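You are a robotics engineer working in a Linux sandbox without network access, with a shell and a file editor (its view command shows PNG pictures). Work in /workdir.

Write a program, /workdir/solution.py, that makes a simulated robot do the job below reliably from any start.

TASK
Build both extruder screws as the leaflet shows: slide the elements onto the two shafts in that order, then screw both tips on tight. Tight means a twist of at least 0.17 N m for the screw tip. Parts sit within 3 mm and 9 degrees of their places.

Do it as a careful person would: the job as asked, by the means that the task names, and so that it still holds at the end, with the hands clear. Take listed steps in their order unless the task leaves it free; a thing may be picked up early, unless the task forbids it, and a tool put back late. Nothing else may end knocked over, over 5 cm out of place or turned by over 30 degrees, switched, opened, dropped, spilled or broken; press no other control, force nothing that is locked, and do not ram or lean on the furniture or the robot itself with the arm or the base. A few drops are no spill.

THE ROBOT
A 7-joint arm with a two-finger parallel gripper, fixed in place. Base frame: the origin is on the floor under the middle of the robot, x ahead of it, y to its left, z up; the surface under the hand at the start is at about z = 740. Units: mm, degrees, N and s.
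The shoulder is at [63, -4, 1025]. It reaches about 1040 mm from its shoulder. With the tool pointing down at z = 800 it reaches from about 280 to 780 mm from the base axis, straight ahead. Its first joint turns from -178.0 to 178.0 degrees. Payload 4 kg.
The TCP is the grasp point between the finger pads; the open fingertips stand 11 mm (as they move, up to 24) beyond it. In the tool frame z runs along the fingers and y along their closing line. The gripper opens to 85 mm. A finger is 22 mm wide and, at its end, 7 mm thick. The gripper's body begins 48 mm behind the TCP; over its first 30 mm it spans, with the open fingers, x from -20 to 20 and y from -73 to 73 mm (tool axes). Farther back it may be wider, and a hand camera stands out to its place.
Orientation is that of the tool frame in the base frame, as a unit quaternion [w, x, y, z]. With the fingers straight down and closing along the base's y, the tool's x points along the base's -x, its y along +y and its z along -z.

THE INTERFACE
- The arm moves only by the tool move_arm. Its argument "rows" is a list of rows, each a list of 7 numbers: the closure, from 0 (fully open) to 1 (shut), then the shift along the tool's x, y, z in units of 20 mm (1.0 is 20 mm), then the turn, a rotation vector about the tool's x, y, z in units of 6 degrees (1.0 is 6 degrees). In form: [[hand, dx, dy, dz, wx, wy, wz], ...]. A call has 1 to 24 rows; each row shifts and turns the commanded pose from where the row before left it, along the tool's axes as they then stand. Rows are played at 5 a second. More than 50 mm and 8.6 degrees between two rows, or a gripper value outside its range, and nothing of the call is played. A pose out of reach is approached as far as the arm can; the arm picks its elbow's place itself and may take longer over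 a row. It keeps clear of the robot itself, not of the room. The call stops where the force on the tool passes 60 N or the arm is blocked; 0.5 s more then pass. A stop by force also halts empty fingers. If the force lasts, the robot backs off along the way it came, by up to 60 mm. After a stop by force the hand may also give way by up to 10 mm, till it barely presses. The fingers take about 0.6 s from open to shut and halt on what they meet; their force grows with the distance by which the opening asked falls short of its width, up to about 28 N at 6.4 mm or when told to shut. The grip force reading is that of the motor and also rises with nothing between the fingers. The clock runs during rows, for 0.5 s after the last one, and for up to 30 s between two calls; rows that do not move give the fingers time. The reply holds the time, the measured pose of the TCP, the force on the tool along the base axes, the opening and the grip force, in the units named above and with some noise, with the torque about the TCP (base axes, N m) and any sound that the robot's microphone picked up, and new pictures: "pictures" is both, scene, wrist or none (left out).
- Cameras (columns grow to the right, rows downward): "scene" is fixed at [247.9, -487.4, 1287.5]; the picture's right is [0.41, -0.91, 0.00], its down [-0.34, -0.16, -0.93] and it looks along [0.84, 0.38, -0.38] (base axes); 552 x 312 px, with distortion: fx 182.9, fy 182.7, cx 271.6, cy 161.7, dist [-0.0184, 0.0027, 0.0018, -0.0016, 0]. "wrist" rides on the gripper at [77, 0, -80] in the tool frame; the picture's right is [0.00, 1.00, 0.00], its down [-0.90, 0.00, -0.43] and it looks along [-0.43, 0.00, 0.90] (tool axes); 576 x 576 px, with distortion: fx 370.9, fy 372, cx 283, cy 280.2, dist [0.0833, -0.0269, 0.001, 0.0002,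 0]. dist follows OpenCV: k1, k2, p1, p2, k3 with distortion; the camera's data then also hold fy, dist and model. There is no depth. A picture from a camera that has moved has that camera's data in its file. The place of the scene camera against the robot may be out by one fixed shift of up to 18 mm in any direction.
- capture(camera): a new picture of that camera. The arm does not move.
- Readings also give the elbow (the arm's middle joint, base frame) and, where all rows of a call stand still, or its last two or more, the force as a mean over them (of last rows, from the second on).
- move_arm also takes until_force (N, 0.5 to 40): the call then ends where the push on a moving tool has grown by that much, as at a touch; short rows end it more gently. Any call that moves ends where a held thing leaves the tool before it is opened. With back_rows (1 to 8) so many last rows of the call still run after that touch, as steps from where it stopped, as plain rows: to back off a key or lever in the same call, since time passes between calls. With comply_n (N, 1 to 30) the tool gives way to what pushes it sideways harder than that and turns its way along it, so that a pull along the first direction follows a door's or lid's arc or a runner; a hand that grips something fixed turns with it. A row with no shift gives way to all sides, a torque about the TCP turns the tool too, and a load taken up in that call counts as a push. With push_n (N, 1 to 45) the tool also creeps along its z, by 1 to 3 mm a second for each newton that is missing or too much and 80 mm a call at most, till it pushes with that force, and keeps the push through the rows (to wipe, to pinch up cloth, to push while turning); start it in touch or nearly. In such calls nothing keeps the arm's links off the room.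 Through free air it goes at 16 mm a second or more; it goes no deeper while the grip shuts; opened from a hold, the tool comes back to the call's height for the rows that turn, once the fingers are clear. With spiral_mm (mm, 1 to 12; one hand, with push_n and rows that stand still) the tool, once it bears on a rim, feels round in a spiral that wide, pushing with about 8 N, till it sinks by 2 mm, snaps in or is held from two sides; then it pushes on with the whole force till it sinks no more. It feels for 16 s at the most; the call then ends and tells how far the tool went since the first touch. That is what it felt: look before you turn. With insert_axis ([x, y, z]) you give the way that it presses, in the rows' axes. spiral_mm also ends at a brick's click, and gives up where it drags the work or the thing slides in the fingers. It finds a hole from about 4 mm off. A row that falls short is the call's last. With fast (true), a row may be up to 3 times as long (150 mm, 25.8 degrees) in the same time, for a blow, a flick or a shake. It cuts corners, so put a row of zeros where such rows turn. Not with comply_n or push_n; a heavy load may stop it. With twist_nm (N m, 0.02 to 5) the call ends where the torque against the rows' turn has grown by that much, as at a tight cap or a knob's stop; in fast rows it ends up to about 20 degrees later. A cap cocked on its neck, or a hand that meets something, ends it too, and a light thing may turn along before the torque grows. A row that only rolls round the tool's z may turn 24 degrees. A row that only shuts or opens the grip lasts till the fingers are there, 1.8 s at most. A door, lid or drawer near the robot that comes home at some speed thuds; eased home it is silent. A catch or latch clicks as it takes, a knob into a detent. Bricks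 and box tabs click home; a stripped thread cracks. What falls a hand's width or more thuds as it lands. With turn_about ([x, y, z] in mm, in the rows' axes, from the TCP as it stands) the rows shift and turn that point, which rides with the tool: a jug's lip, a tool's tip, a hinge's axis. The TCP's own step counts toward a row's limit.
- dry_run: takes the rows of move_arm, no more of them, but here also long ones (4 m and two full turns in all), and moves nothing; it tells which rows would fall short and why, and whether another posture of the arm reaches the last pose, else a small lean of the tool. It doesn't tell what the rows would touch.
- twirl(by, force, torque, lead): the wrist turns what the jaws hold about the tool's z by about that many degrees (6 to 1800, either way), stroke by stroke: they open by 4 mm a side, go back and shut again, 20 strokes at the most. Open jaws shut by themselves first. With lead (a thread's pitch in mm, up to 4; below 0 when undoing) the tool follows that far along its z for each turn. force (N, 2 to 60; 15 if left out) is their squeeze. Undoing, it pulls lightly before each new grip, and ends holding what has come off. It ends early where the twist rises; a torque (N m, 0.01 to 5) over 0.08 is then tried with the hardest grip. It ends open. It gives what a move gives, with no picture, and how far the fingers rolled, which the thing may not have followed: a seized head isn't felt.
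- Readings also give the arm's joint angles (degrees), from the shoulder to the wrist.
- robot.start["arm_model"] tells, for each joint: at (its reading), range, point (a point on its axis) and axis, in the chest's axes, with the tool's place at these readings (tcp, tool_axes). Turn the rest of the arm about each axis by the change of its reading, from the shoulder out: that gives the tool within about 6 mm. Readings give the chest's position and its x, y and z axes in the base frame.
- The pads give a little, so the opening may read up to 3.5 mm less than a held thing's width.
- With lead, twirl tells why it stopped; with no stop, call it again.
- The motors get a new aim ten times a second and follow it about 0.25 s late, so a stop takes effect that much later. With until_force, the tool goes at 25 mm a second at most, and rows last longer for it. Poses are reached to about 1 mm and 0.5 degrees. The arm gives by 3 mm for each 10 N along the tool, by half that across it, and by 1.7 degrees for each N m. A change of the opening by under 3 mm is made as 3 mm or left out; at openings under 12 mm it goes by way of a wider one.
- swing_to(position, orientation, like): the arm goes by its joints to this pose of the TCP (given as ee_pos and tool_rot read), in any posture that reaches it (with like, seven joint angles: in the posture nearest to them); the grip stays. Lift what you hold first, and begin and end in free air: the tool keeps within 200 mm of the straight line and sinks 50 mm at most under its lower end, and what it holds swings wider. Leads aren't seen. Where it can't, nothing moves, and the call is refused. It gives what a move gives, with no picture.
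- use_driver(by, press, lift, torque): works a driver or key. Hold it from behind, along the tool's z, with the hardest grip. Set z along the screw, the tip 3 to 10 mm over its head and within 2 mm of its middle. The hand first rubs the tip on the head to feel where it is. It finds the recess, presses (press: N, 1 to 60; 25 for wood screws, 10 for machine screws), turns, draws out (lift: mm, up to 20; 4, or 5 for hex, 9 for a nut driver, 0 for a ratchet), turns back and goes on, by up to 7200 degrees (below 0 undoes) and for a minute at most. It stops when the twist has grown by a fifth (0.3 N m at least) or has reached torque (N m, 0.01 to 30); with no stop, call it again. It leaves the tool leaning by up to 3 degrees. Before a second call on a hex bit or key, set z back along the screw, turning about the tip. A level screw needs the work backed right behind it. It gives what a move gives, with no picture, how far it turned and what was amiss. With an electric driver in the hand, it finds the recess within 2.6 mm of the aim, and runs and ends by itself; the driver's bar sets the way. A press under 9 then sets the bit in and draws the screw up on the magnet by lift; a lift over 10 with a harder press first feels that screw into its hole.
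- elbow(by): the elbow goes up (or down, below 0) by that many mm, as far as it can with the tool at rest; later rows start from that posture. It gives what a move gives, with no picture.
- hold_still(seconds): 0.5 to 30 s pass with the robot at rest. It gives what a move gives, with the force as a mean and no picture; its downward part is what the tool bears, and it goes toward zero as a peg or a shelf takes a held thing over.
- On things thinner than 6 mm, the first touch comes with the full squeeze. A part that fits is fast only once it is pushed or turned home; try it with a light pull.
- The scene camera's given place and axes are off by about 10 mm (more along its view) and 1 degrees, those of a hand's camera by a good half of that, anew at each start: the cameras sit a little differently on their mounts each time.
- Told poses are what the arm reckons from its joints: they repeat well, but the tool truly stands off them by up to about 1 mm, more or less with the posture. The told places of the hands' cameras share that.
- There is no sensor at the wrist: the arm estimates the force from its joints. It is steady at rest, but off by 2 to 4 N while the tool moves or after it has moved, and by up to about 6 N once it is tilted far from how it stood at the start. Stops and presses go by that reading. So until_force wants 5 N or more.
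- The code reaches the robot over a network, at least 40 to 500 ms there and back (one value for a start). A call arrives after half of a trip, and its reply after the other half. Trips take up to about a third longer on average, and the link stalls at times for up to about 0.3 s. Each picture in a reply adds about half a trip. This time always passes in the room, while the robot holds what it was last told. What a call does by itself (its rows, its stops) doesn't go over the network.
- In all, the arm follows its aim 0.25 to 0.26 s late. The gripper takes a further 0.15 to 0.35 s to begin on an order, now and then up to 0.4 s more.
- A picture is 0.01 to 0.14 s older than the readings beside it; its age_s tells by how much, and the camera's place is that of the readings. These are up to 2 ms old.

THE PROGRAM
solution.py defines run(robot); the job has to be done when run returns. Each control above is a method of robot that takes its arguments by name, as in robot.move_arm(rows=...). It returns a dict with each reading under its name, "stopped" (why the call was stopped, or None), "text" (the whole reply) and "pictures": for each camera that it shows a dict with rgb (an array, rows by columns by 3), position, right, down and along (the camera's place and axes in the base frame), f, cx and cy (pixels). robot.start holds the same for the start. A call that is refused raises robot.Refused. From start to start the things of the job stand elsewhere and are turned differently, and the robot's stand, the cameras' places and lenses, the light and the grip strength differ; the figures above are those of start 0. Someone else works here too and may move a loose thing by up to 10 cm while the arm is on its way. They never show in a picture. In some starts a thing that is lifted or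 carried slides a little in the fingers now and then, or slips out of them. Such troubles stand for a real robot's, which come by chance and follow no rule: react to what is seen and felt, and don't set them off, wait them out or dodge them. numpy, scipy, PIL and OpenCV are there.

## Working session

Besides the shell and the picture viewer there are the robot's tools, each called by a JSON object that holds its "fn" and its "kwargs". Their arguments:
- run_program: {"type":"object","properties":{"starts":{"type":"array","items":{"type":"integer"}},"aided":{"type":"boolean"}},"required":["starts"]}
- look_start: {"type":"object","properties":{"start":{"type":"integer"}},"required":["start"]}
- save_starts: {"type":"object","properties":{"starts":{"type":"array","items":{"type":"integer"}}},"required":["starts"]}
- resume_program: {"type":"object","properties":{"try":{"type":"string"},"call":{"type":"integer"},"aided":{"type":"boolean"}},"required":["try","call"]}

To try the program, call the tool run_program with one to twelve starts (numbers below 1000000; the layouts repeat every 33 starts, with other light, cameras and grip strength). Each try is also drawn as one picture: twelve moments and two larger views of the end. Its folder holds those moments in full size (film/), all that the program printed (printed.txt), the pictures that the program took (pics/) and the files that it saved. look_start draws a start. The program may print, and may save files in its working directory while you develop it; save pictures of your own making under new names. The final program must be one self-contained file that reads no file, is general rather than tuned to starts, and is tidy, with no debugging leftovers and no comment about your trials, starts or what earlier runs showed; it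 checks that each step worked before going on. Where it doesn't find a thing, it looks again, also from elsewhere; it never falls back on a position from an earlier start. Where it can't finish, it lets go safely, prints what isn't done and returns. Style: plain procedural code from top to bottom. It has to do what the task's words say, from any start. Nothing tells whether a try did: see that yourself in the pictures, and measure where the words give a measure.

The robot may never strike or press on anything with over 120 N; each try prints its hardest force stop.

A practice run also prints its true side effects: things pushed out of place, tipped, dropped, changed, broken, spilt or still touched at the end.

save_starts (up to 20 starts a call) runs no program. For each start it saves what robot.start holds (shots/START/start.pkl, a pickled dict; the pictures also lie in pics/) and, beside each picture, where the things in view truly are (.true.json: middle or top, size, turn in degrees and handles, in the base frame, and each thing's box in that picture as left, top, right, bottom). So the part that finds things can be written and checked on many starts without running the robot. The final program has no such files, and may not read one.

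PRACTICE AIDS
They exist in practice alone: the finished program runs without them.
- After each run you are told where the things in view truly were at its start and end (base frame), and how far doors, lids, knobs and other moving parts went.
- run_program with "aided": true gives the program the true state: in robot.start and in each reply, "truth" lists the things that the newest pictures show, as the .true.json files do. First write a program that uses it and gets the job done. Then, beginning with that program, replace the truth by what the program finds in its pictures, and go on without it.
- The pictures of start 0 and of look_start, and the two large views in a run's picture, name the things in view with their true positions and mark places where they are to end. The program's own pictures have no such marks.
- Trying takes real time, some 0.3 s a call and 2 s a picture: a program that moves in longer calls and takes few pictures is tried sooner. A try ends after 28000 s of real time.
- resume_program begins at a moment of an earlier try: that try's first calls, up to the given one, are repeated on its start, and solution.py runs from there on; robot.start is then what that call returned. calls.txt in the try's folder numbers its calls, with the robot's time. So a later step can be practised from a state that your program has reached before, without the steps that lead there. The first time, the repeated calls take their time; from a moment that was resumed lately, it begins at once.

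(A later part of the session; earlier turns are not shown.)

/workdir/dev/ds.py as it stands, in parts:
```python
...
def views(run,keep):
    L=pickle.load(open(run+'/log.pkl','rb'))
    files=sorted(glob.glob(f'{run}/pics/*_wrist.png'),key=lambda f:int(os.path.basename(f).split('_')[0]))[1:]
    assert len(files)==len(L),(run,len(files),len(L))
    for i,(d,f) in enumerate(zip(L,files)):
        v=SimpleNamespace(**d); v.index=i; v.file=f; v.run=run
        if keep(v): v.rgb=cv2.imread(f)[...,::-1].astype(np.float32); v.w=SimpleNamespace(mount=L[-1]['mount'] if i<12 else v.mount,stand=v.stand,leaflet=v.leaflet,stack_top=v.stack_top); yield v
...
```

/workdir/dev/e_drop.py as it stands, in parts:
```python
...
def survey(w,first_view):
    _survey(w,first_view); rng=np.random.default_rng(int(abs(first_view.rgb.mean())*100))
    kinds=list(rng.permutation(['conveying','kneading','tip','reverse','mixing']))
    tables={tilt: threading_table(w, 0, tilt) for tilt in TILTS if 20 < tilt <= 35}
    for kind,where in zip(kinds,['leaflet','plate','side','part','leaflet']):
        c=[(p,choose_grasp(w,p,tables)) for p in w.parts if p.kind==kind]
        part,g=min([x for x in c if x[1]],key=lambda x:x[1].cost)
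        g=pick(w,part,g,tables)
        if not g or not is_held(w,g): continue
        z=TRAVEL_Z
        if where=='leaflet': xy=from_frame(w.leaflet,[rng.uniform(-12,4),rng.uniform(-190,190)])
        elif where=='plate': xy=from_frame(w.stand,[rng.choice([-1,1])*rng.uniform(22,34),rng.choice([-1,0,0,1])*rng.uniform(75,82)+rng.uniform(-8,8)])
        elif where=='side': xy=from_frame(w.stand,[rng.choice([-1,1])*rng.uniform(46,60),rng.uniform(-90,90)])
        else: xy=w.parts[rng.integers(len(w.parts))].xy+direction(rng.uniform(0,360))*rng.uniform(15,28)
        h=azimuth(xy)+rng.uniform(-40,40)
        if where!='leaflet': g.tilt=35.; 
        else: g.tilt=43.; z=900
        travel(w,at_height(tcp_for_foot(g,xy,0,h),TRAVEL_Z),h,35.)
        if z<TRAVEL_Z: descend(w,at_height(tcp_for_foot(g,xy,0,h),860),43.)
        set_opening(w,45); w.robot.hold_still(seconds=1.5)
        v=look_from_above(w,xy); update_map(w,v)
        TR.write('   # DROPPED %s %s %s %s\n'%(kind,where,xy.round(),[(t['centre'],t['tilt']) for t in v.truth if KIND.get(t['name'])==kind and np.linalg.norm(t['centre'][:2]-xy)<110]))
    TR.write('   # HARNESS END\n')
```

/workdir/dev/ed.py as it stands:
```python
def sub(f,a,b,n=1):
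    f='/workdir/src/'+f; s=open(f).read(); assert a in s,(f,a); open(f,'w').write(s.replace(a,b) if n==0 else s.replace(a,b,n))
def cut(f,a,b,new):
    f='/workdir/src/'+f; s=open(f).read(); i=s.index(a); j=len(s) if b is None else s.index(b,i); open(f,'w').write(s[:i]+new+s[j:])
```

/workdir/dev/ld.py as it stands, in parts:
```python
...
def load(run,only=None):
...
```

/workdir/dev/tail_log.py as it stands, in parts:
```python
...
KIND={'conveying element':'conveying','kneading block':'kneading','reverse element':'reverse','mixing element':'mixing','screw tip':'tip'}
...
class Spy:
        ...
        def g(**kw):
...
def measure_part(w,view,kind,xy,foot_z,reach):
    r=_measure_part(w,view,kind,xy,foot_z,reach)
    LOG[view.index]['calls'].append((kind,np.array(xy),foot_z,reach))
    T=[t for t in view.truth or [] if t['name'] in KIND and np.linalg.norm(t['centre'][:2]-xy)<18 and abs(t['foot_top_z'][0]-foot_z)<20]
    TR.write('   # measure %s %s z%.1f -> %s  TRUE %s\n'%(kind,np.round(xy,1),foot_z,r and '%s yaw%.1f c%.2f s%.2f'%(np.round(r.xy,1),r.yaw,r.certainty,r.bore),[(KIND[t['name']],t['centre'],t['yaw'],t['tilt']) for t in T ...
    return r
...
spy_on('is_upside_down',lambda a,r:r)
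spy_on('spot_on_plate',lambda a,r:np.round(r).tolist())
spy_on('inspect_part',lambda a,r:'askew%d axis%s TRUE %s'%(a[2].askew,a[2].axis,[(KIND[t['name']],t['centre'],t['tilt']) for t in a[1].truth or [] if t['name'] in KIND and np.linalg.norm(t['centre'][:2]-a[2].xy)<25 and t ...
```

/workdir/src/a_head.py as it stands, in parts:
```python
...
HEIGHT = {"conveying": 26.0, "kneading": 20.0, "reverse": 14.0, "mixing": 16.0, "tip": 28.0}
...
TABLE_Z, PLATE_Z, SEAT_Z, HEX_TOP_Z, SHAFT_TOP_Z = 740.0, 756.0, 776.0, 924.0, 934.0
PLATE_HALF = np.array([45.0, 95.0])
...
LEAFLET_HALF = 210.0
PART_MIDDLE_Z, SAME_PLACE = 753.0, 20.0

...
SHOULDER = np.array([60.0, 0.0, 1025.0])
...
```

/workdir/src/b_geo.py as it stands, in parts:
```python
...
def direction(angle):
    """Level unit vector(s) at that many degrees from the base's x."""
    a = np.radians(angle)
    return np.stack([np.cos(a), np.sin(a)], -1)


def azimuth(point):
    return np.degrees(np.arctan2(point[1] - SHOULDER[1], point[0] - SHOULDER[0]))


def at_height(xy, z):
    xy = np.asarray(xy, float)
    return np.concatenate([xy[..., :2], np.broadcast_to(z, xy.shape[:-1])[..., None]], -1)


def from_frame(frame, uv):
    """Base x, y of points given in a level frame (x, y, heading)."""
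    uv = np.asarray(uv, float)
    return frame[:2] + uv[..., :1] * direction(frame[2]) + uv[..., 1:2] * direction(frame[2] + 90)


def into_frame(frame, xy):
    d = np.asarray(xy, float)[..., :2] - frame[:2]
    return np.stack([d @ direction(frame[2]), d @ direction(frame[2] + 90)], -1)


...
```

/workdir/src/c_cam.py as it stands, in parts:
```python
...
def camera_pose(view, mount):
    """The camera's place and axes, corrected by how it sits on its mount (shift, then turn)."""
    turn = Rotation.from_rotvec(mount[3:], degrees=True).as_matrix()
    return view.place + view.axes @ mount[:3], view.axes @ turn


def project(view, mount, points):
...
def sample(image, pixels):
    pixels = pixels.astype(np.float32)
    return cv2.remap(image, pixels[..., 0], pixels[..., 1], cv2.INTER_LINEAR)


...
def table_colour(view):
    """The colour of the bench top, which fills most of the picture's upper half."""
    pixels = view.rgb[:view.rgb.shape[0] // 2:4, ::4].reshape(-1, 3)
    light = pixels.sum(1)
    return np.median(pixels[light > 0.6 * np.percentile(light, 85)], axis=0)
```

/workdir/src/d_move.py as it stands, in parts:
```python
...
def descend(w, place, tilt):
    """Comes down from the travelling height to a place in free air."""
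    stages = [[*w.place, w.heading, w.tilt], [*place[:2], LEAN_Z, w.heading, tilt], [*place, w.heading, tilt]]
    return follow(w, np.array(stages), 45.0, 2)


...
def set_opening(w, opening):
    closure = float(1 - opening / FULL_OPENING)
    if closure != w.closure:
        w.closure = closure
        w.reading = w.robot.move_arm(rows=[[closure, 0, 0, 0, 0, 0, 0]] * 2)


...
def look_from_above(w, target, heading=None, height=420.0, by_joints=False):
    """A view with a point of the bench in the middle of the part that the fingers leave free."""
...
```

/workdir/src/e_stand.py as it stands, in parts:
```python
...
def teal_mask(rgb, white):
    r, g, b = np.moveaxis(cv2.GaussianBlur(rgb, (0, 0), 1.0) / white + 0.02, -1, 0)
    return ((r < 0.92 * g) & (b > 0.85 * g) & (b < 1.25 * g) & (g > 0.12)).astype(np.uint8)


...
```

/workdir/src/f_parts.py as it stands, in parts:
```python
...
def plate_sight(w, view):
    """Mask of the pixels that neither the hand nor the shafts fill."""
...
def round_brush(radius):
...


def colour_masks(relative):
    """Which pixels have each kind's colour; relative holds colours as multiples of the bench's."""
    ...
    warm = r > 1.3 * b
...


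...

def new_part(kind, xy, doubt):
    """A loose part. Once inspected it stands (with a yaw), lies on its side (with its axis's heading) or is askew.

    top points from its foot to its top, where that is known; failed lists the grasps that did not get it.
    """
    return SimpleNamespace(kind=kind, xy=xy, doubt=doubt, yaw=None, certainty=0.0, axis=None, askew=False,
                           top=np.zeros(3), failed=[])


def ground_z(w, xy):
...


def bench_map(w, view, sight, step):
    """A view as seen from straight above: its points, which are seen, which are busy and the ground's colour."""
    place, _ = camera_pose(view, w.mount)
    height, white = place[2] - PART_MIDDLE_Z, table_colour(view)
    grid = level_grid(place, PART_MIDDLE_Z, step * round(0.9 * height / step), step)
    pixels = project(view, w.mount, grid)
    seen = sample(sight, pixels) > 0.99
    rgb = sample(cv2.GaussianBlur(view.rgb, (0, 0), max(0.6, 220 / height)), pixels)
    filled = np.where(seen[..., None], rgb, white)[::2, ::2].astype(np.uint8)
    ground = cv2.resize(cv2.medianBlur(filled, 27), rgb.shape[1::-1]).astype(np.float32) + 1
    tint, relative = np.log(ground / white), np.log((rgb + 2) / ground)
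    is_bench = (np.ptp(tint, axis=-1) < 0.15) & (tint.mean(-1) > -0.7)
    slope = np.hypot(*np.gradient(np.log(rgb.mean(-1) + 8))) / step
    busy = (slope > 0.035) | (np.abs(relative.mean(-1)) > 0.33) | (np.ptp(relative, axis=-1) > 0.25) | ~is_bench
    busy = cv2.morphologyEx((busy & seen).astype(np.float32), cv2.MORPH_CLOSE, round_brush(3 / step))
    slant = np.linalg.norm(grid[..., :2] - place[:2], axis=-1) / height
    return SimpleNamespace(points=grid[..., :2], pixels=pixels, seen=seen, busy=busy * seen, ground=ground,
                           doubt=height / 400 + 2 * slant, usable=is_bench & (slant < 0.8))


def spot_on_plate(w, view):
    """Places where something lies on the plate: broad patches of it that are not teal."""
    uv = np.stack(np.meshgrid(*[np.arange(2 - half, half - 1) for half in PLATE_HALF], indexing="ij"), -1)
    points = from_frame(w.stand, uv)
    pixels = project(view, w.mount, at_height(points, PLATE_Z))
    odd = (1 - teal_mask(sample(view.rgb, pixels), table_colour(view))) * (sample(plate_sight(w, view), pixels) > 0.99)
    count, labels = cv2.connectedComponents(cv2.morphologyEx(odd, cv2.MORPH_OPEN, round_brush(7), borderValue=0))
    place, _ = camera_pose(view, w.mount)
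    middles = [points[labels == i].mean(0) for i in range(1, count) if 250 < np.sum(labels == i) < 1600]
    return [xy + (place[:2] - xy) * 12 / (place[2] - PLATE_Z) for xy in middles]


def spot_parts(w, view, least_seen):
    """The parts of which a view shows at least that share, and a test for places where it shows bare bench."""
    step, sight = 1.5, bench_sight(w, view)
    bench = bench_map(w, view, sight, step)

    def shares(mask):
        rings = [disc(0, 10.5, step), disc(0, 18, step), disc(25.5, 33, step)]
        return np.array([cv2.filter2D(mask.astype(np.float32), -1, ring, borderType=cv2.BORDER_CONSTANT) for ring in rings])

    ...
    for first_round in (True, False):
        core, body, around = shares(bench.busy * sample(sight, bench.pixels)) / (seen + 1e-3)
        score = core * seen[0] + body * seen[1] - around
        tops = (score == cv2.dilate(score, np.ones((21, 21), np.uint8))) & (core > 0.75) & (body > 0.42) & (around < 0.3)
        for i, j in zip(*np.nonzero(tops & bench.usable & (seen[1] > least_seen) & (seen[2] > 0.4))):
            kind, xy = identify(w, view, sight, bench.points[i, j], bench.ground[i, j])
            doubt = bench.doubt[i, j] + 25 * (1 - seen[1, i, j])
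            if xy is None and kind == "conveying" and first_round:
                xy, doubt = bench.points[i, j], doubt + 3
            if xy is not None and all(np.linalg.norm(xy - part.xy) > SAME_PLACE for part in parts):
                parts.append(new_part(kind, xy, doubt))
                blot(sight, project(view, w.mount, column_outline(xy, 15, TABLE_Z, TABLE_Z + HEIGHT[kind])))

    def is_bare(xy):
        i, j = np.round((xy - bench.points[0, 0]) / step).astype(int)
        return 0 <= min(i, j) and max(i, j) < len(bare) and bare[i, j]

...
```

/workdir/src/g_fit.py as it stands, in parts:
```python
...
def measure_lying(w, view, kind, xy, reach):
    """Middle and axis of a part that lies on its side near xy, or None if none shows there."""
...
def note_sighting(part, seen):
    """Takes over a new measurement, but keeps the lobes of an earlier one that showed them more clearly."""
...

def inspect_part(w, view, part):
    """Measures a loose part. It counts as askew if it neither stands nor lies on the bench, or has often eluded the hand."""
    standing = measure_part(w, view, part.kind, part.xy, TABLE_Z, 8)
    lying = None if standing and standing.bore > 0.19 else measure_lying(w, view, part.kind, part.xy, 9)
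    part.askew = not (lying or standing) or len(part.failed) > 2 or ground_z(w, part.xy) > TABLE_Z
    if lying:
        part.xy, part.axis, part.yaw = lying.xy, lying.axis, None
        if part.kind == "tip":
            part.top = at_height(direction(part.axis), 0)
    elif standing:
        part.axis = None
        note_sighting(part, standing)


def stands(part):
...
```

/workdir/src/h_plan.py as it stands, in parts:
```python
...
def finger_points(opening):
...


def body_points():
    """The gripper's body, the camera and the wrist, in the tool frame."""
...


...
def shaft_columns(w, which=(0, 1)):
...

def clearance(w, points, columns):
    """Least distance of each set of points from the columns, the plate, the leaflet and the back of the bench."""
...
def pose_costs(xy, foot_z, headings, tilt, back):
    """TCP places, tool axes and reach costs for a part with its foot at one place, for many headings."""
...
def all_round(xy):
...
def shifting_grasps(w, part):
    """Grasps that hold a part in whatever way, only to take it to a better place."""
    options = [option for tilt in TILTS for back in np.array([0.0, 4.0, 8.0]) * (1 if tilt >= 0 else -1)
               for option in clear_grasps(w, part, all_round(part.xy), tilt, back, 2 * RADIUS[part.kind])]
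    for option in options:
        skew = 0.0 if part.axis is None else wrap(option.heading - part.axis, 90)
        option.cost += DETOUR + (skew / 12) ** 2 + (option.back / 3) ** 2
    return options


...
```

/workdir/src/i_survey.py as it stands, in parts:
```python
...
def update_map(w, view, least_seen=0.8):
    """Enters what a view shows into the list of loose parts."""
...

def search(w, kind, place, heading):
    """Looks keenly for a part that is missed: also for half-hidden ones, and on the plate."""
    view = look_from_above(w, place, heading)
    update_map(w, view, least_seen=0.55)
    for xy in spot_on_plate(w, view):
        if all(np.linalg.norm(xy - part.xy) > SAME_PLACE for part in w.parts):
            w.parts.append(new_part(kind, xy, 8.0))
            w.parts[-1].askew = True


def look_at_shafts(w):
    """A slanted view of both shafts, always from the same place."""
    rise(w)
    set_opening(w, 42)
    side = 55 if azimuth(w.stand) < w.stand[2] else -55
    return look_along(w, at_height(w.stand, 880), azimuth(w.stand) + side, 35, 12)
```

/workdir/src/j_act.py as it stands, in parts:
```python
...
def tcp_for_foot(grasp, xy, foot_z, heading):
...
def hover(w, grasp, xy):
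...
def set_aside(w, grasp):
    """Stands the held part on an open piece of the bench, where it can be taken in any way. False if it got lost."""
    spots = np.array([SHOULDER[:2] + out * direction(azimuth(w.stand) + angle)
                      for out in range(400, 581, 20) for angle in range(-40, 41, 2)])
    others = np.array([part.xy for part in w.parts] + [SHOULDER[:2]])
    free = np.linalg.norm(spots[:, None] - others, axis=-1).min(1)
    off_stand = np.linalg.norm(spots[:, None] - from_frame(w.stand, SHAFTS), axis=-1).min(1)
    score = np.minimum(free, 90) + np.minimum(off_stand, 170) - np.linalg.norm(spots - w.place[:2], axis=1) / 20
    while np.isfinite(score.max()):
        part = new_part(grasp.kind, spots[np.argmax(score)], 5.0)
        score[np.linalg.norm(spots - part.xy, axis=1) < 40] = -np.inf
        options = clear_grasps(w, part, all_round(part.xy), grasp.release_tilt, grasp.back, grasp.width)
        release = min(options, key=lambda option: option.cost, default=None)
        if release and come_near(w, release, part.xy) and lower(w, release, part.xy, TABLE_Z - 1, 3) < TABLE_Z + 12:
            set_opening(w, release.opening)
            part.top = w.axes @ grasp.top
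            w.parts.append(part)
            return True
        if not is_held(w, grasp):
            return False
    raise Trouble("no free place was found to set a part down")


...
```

View /workdir/dev/o.png

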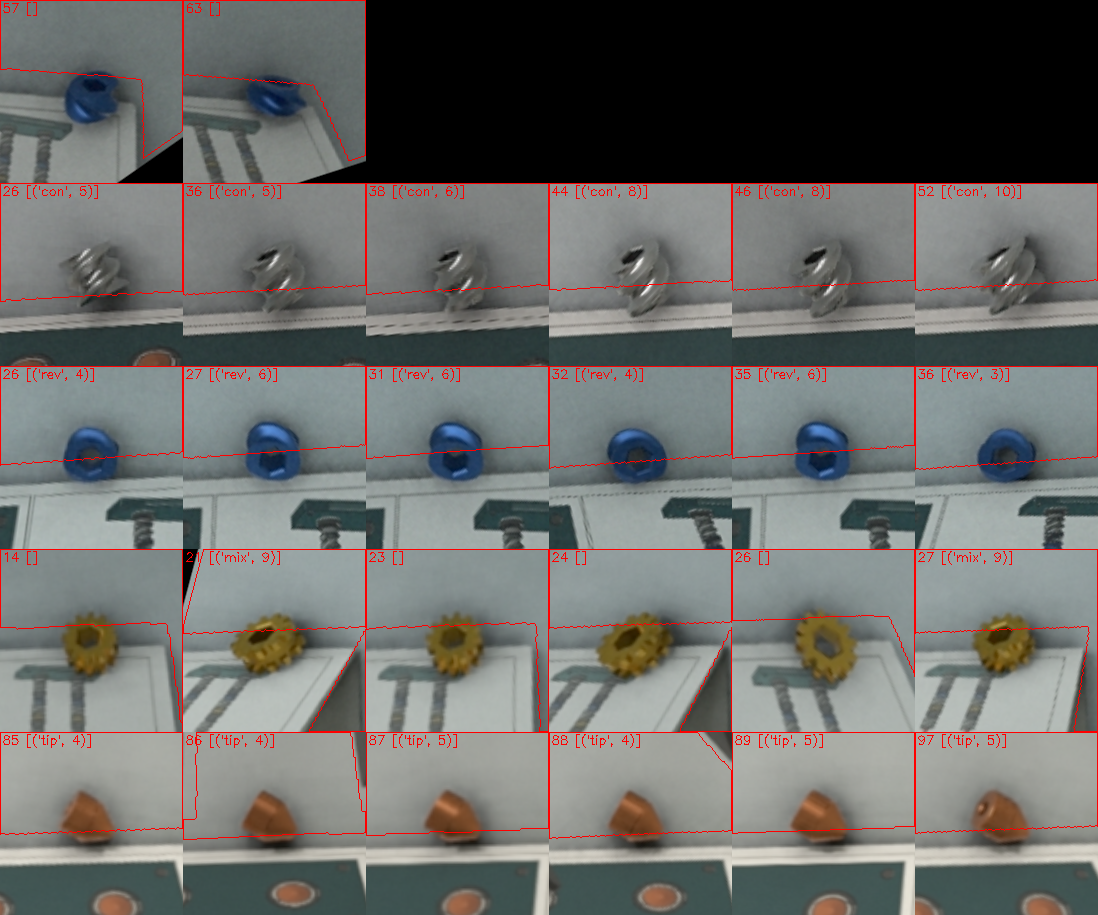

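```bash
cd /workdir && cat > dev/e1.py <<'EOF'
import sys; sys.path.insert(0,'/workdir/dev')
from ed import *
cut('f_parts.py','def spot_on_plate(','def spot_parts(','''def spot_strays(w, view, kind):
    """Places on the plate or at the leaflet's foot where a part of that kind seems to lie."""
    place, _ = camera_pose(view, w.mount)
    sight, white, found = plate_sight(w, view), table_colour(view), []
    zones = [(w.stand, PLATE_HALF - 2, PLATE_Z)]
    if w.leaflet is not None and kind != "conveying":
        zones.append((w.leaflet, (24, LEAFLET_HALF + 20), PART_MIDDLE_Z))
    for frame, halves, z in zones:
        points = from_frame(frame, np.stack(np.meshgrid(*[np.arange(-h, h + 1.0) for h in halves], indexing="ij"), -1))
        pixels = project(view, w.mount, at_height(points, z))
        rgb = sample(view.rgb, pixels)
        odd = (teal_mask(rgb, white) == 0) & colour_masks(rgb / white + 0.03).get(kind, True)
        odd = (odd & (sample(sight, pixels) > 0.99)).astype(np.uint8)
        for operation, radius in ((cv2.MORPH_CLOSE, 2), (cv2.MORPH_OPEN, 7 if kind == "conveying" else 3)):
            odd = cv2.morphologyEx(odd, operation, round_brush(radius))
        count, labels = cv2.connectedComponents(odd)
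        middles = [points[labels == i].mean(0) for i in range(1, count) if 250 < np.sum(labels == i) < 1600]
        found += [xy + (place[:2] - xy) * (ground_z(w, xy) + 13 - z) / (place[2] - z) for xy in middles]
    return found


''')
sub('f_parts.py','''                           doubt=height / 400 + 2 * slant, usable=is_bench & (slant < 0.8))''','''                           doubt=height / 400 + 2 * slant, usable=is_bench & (slant < 0.8) & in_work_area(w, grid))''')
sub('f_parts.py','def bench_map(','''def in_work_area(w, points):
    u, v = np.moveaxis(into_frame(w.stand, points), -1, 0)
    return (np.abs(u) < 380) & (np.abs(v) < 560) & (np.linalg.norm(points[..., :2] - SHOULDER[:2], axis=-1) > 200)


def bench_map(''')
cut('i_survey.py','def search(','def look_at_shafts(','''def search(w, kind, place, heading):
    """Looks keenly for a part that is missed: also for half-hidden ones and for strays."""
    view = look_from_above(w, place, heading)
    for xy in spot_strays(w, view, kind):
        if all(np.linalg.norm(xy - part.xy) > SAME_PLACE for part in w.parts):
            w.parts.append(new_part(kind, xy, 5.0))
            w.parts[-1].askew = True
    update_map(w, view, least_seen=0.55)


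def shows_again(w, view, part):
    """Whether a part that could not be measured is at least seen; its place is then taken from this view."""
    places = spot_strays(w, view, part.kind) + [seen.xy for seen in spot_parts(w, view, 0.55)[0]]
    xy = next((xy for xy in places if np.linalg.norm(xy - part.xy) < 15), None)
    if xy is not None:
        part.xy = xy
    return xy is not None or ground_z(w, part.xy) > TABLE_Z


''')
cut('g_fit.py','def inspect_part(','    if lying:\n','''def inspect_part(w, view, part):
    """Measures a loose part. Tells whether it stands or lies on the bench."""
    if ground_z(w, part.xy) > TABLE_Z:
        return False
    standing = measure_part(w, view, part.kind, part.xy, TABLE_Z, 8)
    lying = None if standing and standing.bore > 0.19 else measure_lying(w, view, part.kind, part.xy, 9)
''')
sub('g_fit.py','''        note_sighting(part, standing)
''','''        note_sighting(part, standing)
    return bool(lying or standing)
''')
sub('j_act.py','''    inspect_part(w, view, part)
''','''    measured = inspect_part(w, view, part)
    if not (measured or shows_again(w, view, part)):
        return None
    part.askew = not measured or len(part.failed) > 2
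''')
sub('h_plan.py','np.array([0.0, 4.0, 8.0])','np.array([0.0, 4.0, 8.0, 11.0])')
EOF
python3 dev/e1.py; sed -i "s/spy_on('spot_on_plate'/spy_on('spot_strays'/; s/'askew%d axis%s TRUE %s'%(a\[2\].askew,/'ok%d axis%s TRUE %s'%(r,/" dev/tail_log.py; echo "spy_on('shows_again',lambda a,r:'%s %s'%(r,np.round(a[2].xy)))" >> dev/tail_log.py
cat > dev/t47.py <<'EOF'
from ds import *
from multiprocessing import Pool
def one(run):
    L=pickle.load(open(run+'/log.pkl','rb')); false=[]; hit={}
    for v in views(run,lambda v:v.index>11 and (v.tag[0] in('look_from_above',) or v.tag[0]=='pick' and v.tcp[2]>950)):
        for kind in HEIGHT:
            T=[t for t in v.truth if t['name'] in KIND and t['centre'][2]<780]
            for xy in spot_strays(v.w,v,kind):
                M=[t for t in T if np.linalg.norm(t['centre'][:2]-xy)<22]
                if M: hit.setdefault((KIND[M[0]['name']],*np.array(M[0]['centre']).astype(int).tolist()),[]).append('%s%.0f'%(kind[0] if kind!=KIND[M[0]['name']] else '',np.linalg.norm(M[0]['centre'][:2]-xy)))
                else: false.append((v.index,kind,xy.round().tolist(),into_frame(v.leaflet,xy).round().tolist()))
    return run,hit,false
for r,hit,false in Pool(2).map(one,sum([sorted(glob.glob(a)) for a in sys.argv[1:]],[])):
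    print(r,'false',len(false),false[:3])
    for k,o in hit.items(): print('    ',k,*o[:14])
EOF
python3 dev/t47.py 'runs/035_*' 'runs/034_start24'
```

```text
runs/035_start0 false 1 [(63, 'mixing', [774.0, -136.0], [-15.0, -169.0])]
     ('mixing', 771, -139, 748) 3 3 3 4 4 3 3 3 3 3 3 3 3 3
     ('reverse', 573, 76, 763) 1 c7 2 9 3 c6 6 c10 4 c5 2 c6 5 1
runs/035_start17 false 2 [(65, 'kneading', [726.0, -96.0], [-13.0, -110.0]), (74, 'kneading', [726.0, -96.0], [-13.0, -109.0])]
     ('reverse', 512, 41, 763) 2 c5 2 9 c5 5 c6 6 c6 5 c12 3 c4 1
     ('conveying', 721, -119, 755) k16 k18 k9
runs/035_start27 false 0 []
runs/035_start29 false 0 []
     ('reverse', 795, -192, 747) 6 6 5 7 6 7 7
     ('conveying', 619, -33, 769) 2 6 1 4 9 0 8 7 0 6 3 3
runs/035_start3 false 0 []
runs/035_start31 false 0 []
     ('reverse', 784, -125, 747) 0 4 4 1 1 1
runs/035_start5 false 0 []
     ('conveying', 623, 112, 771) 2 6
     ('conveying', 624, 111, 771) 0 5 3 4 4 3 2
     ('reverse', 800, 360, 754) 3 3 3
runs/035_start7 false 0 []
     ('mixing', 836, 54, 756) 1 4 2 4 2 2 3 2 1 2 2
     ('conveying', 607, -68, 769) 3 4 5 6 3 3
runs/035_start8 false 0 []
     ('reverse', 795, -13, 747) 7 7 7 7 7 8
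     ('conveying', 620, -76, 769) 1 1 1 6 5 11 4 k5 5 8 11 4 5
runs/035_start9 false 0 []
     ('conveying', 834, 13, 753) k7 k8 k7 k6 k18
     ('reverse', 844, -116, 747) 0 4 2 0 3 1
runs/034_start24 false 0 []
     ('tip', 743, -86, 752) 2 3 3 3 3 3 5 3 5 3 3 2 6 3
```

```bash
cd /workdir && cat > dev/t49.py <<'EOF'
from ds import *
from multiprocessing import Pool
def one(run):
    out=[]; re=[]
    for v in views(run,lambda v:v.calls and v.tag[0] in('measure_in_hand','pick')):
        kind,xy,z,reach=v.calls[0][:4]
        T=[t for t in v.truth or [] if t['name'] in KIND and np.linalg.norm(t['centre'][:2]-xy)<18 and abs(t['foot_top_z'][0]-z)<20]
        if not T or T[0]['tilt']%180>10: continue
        c=np.array(T[0]['centre'][:2]); k=KIND[T[0]['name']]
        if v.tag[0]=='pick' and v.tcp[2]>950:
            S=[p for p in spot_parts(v.w,v,.8)[0] if np.linalg.norm(p.xy-c)<15]
            re.append((k,S[0].kind if S else None,S[0].doubt if S else 99)); continue
        if k not in('conveying','kneading'): continue
        ring=at_height(c+np.array([8.3,9.,9.7])[:,None,None]*direction(np.arange(0,360,6)),z+HEIGHT[k])
        rgb=np.median(sample(v.rgb,project(v,v.w.mount,ring)),axis=(0,1))/table_colour(v)+.03
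        out.append((k=='kneading',v.tag[0]=='pick',rgb[1],rgb[2]/rgb[0]))
    return out,re
R=Pool(2).map(one,sum([sorted(glob.glob(a)) for a in sys.argv[1:]],[]))
A=np.array(sum([r[0] for r in R],[])); H=sum([r[1] for r in R],[])
for ph in (0,1):
  for k in (0,1):
    S=A[(A[:,0]==k)&(A[:,1]==ph)]; print('near' if ph else 'hand','knead' if k else 'steel',len(S),np.percentile(S[:,2],[0,1,5,50,95,99,100]).round(2),np.percentile(S[:,3],[0,1,5,50,95,99,100]).round(2))
print(len(H),'not respotted',sum(h[1] is None for h in H),'wrong',[h for h in H if h[1] not in(None,h[0])],np.percentile([h[2] for h in H],[50,75,90,95]))
EOF
python3 dev/t49.py 'runs/034_*' 'runs/026_*' 'runs/035_*'
```

```text
hand steel 191 [0.18 0.22 0.29 0.5  0.76 0.9  0.92] [0.89 0.9  0.92 0.96 0.99 1.01 1.04]
hand knead 134 [0.05 0.06 0.07 0.16 0.25 0.27 0.28] [1.   1.   1.02 1.12 1.2  1.25 1.26]
near steel 212 [0.31 0.33 0.38 0.49 0.72 1.37 1.91] [0.89 0.9  0.92 0.95 0.98 1.   1.01]
near knead 154 [0.09 0.11 0.13 0.17 0.25 0.27 0.34] [1.   1.01 1.06 1.11 1.18 1.21 1.24]
634 not respotted 5 wrong [] [0.93342294 0.95977992 1.24558015 1.28232883]
```

```bash
cd /workdir && cat > dev/e1.py <<'EOF'
import sys; sys.path.insert(0,'/workdir/dev')
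from ed import *
sub('j_act.py','    part.askew = not measured or len(part.failed) > 2\n','    part.askew = not measured or part.doubt > SURE or len(part.failed) > 2\n')
sub('f_parts.py','doubt + 3','doubt + 2')
sub('a_head.py','PART_MIDDLE_Z, SAME_PLACE = 753.0, 20.0','''
# The loose parts. One whose sighting has more doubt than SURE is taken to an open place before it is used.
PART_MIDDLE_Z, SAME_PLACE, SURE = 753.0, 20.0, 4.5''')
sub('i_survey.py','part.xy) < 15), None)','part.xy) < SAME_PLACE), None)')
sub('i_survey.py','''            w.parts.append(new_part(kind, xy, 5.0))
            w.parts[-1].askew = True
''','''            w.parts.append(new_part(kind, xy, askew=True))
''')
sub('f_parts.py','def new_part(kind, xy, doubt):','def new_part(kind, xy, doubt=5.0, askew=False):')
sub('f_parts.py','axis=None, askew=False,\n','axis=None, askew=askew,\n')
sub('j_act.py','spots[np.argmax(score)], 5.0)','spots[np.argmax(score)])')
EOF
python3 dev/e1.py; python3 - <<'EOF'
s=open('/workdir/dev/e_drop.py').read()
a=s.index("        h=azimuth(xy)+rng"); b=s.index("        set_opening(w,45)")
s=s[:a]+'''        q=new_part(kind,xy); best=None
        for zz in (790,820,860,900,965):
            O=[]
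            for t in (35.,43.):
                H=all_round(xy); pl,ax,cost=pose_costs(xy,zz,H,t,0.)
                room=clearance(w,pl[:,None]+np.vstack([finger_points(45),body_points()])@ax.transpose(0,2,1),shaft_columns(w))
                O+=[(c+rng.uniform(0,2),h,t) for c,h,r in zip(cost,H,room) if r>8 and c<3]
            if O: best=min(O); break
        if best is None: best,zz=(0,azimuth(xy),35.),965
        _,g.heading,g.tilt=best; g.back=0.
        hover(w,g,xy)
        if zz<900: descend(w,tcp_for_foot(g,xy,zz,g.heading),g.tilt)
'''+s[b:]
s=s.replace("['leaflet','plate','side','part','leaflet']","['leaflet','plate','side','part','side']").replace("rng.uniform(-12,4)","rng.uniform(-6,14)").replace("rng.uniform(46,60)","rng.uniform(47,56)").replace("rng.uniform(15,28)","rng.uniform(12,22)")
open('/workdir/dev/e_drop.py','w').write(s)
EOF
dev/mk.sh dev/e_drop.py
```

```text
(no output)
```

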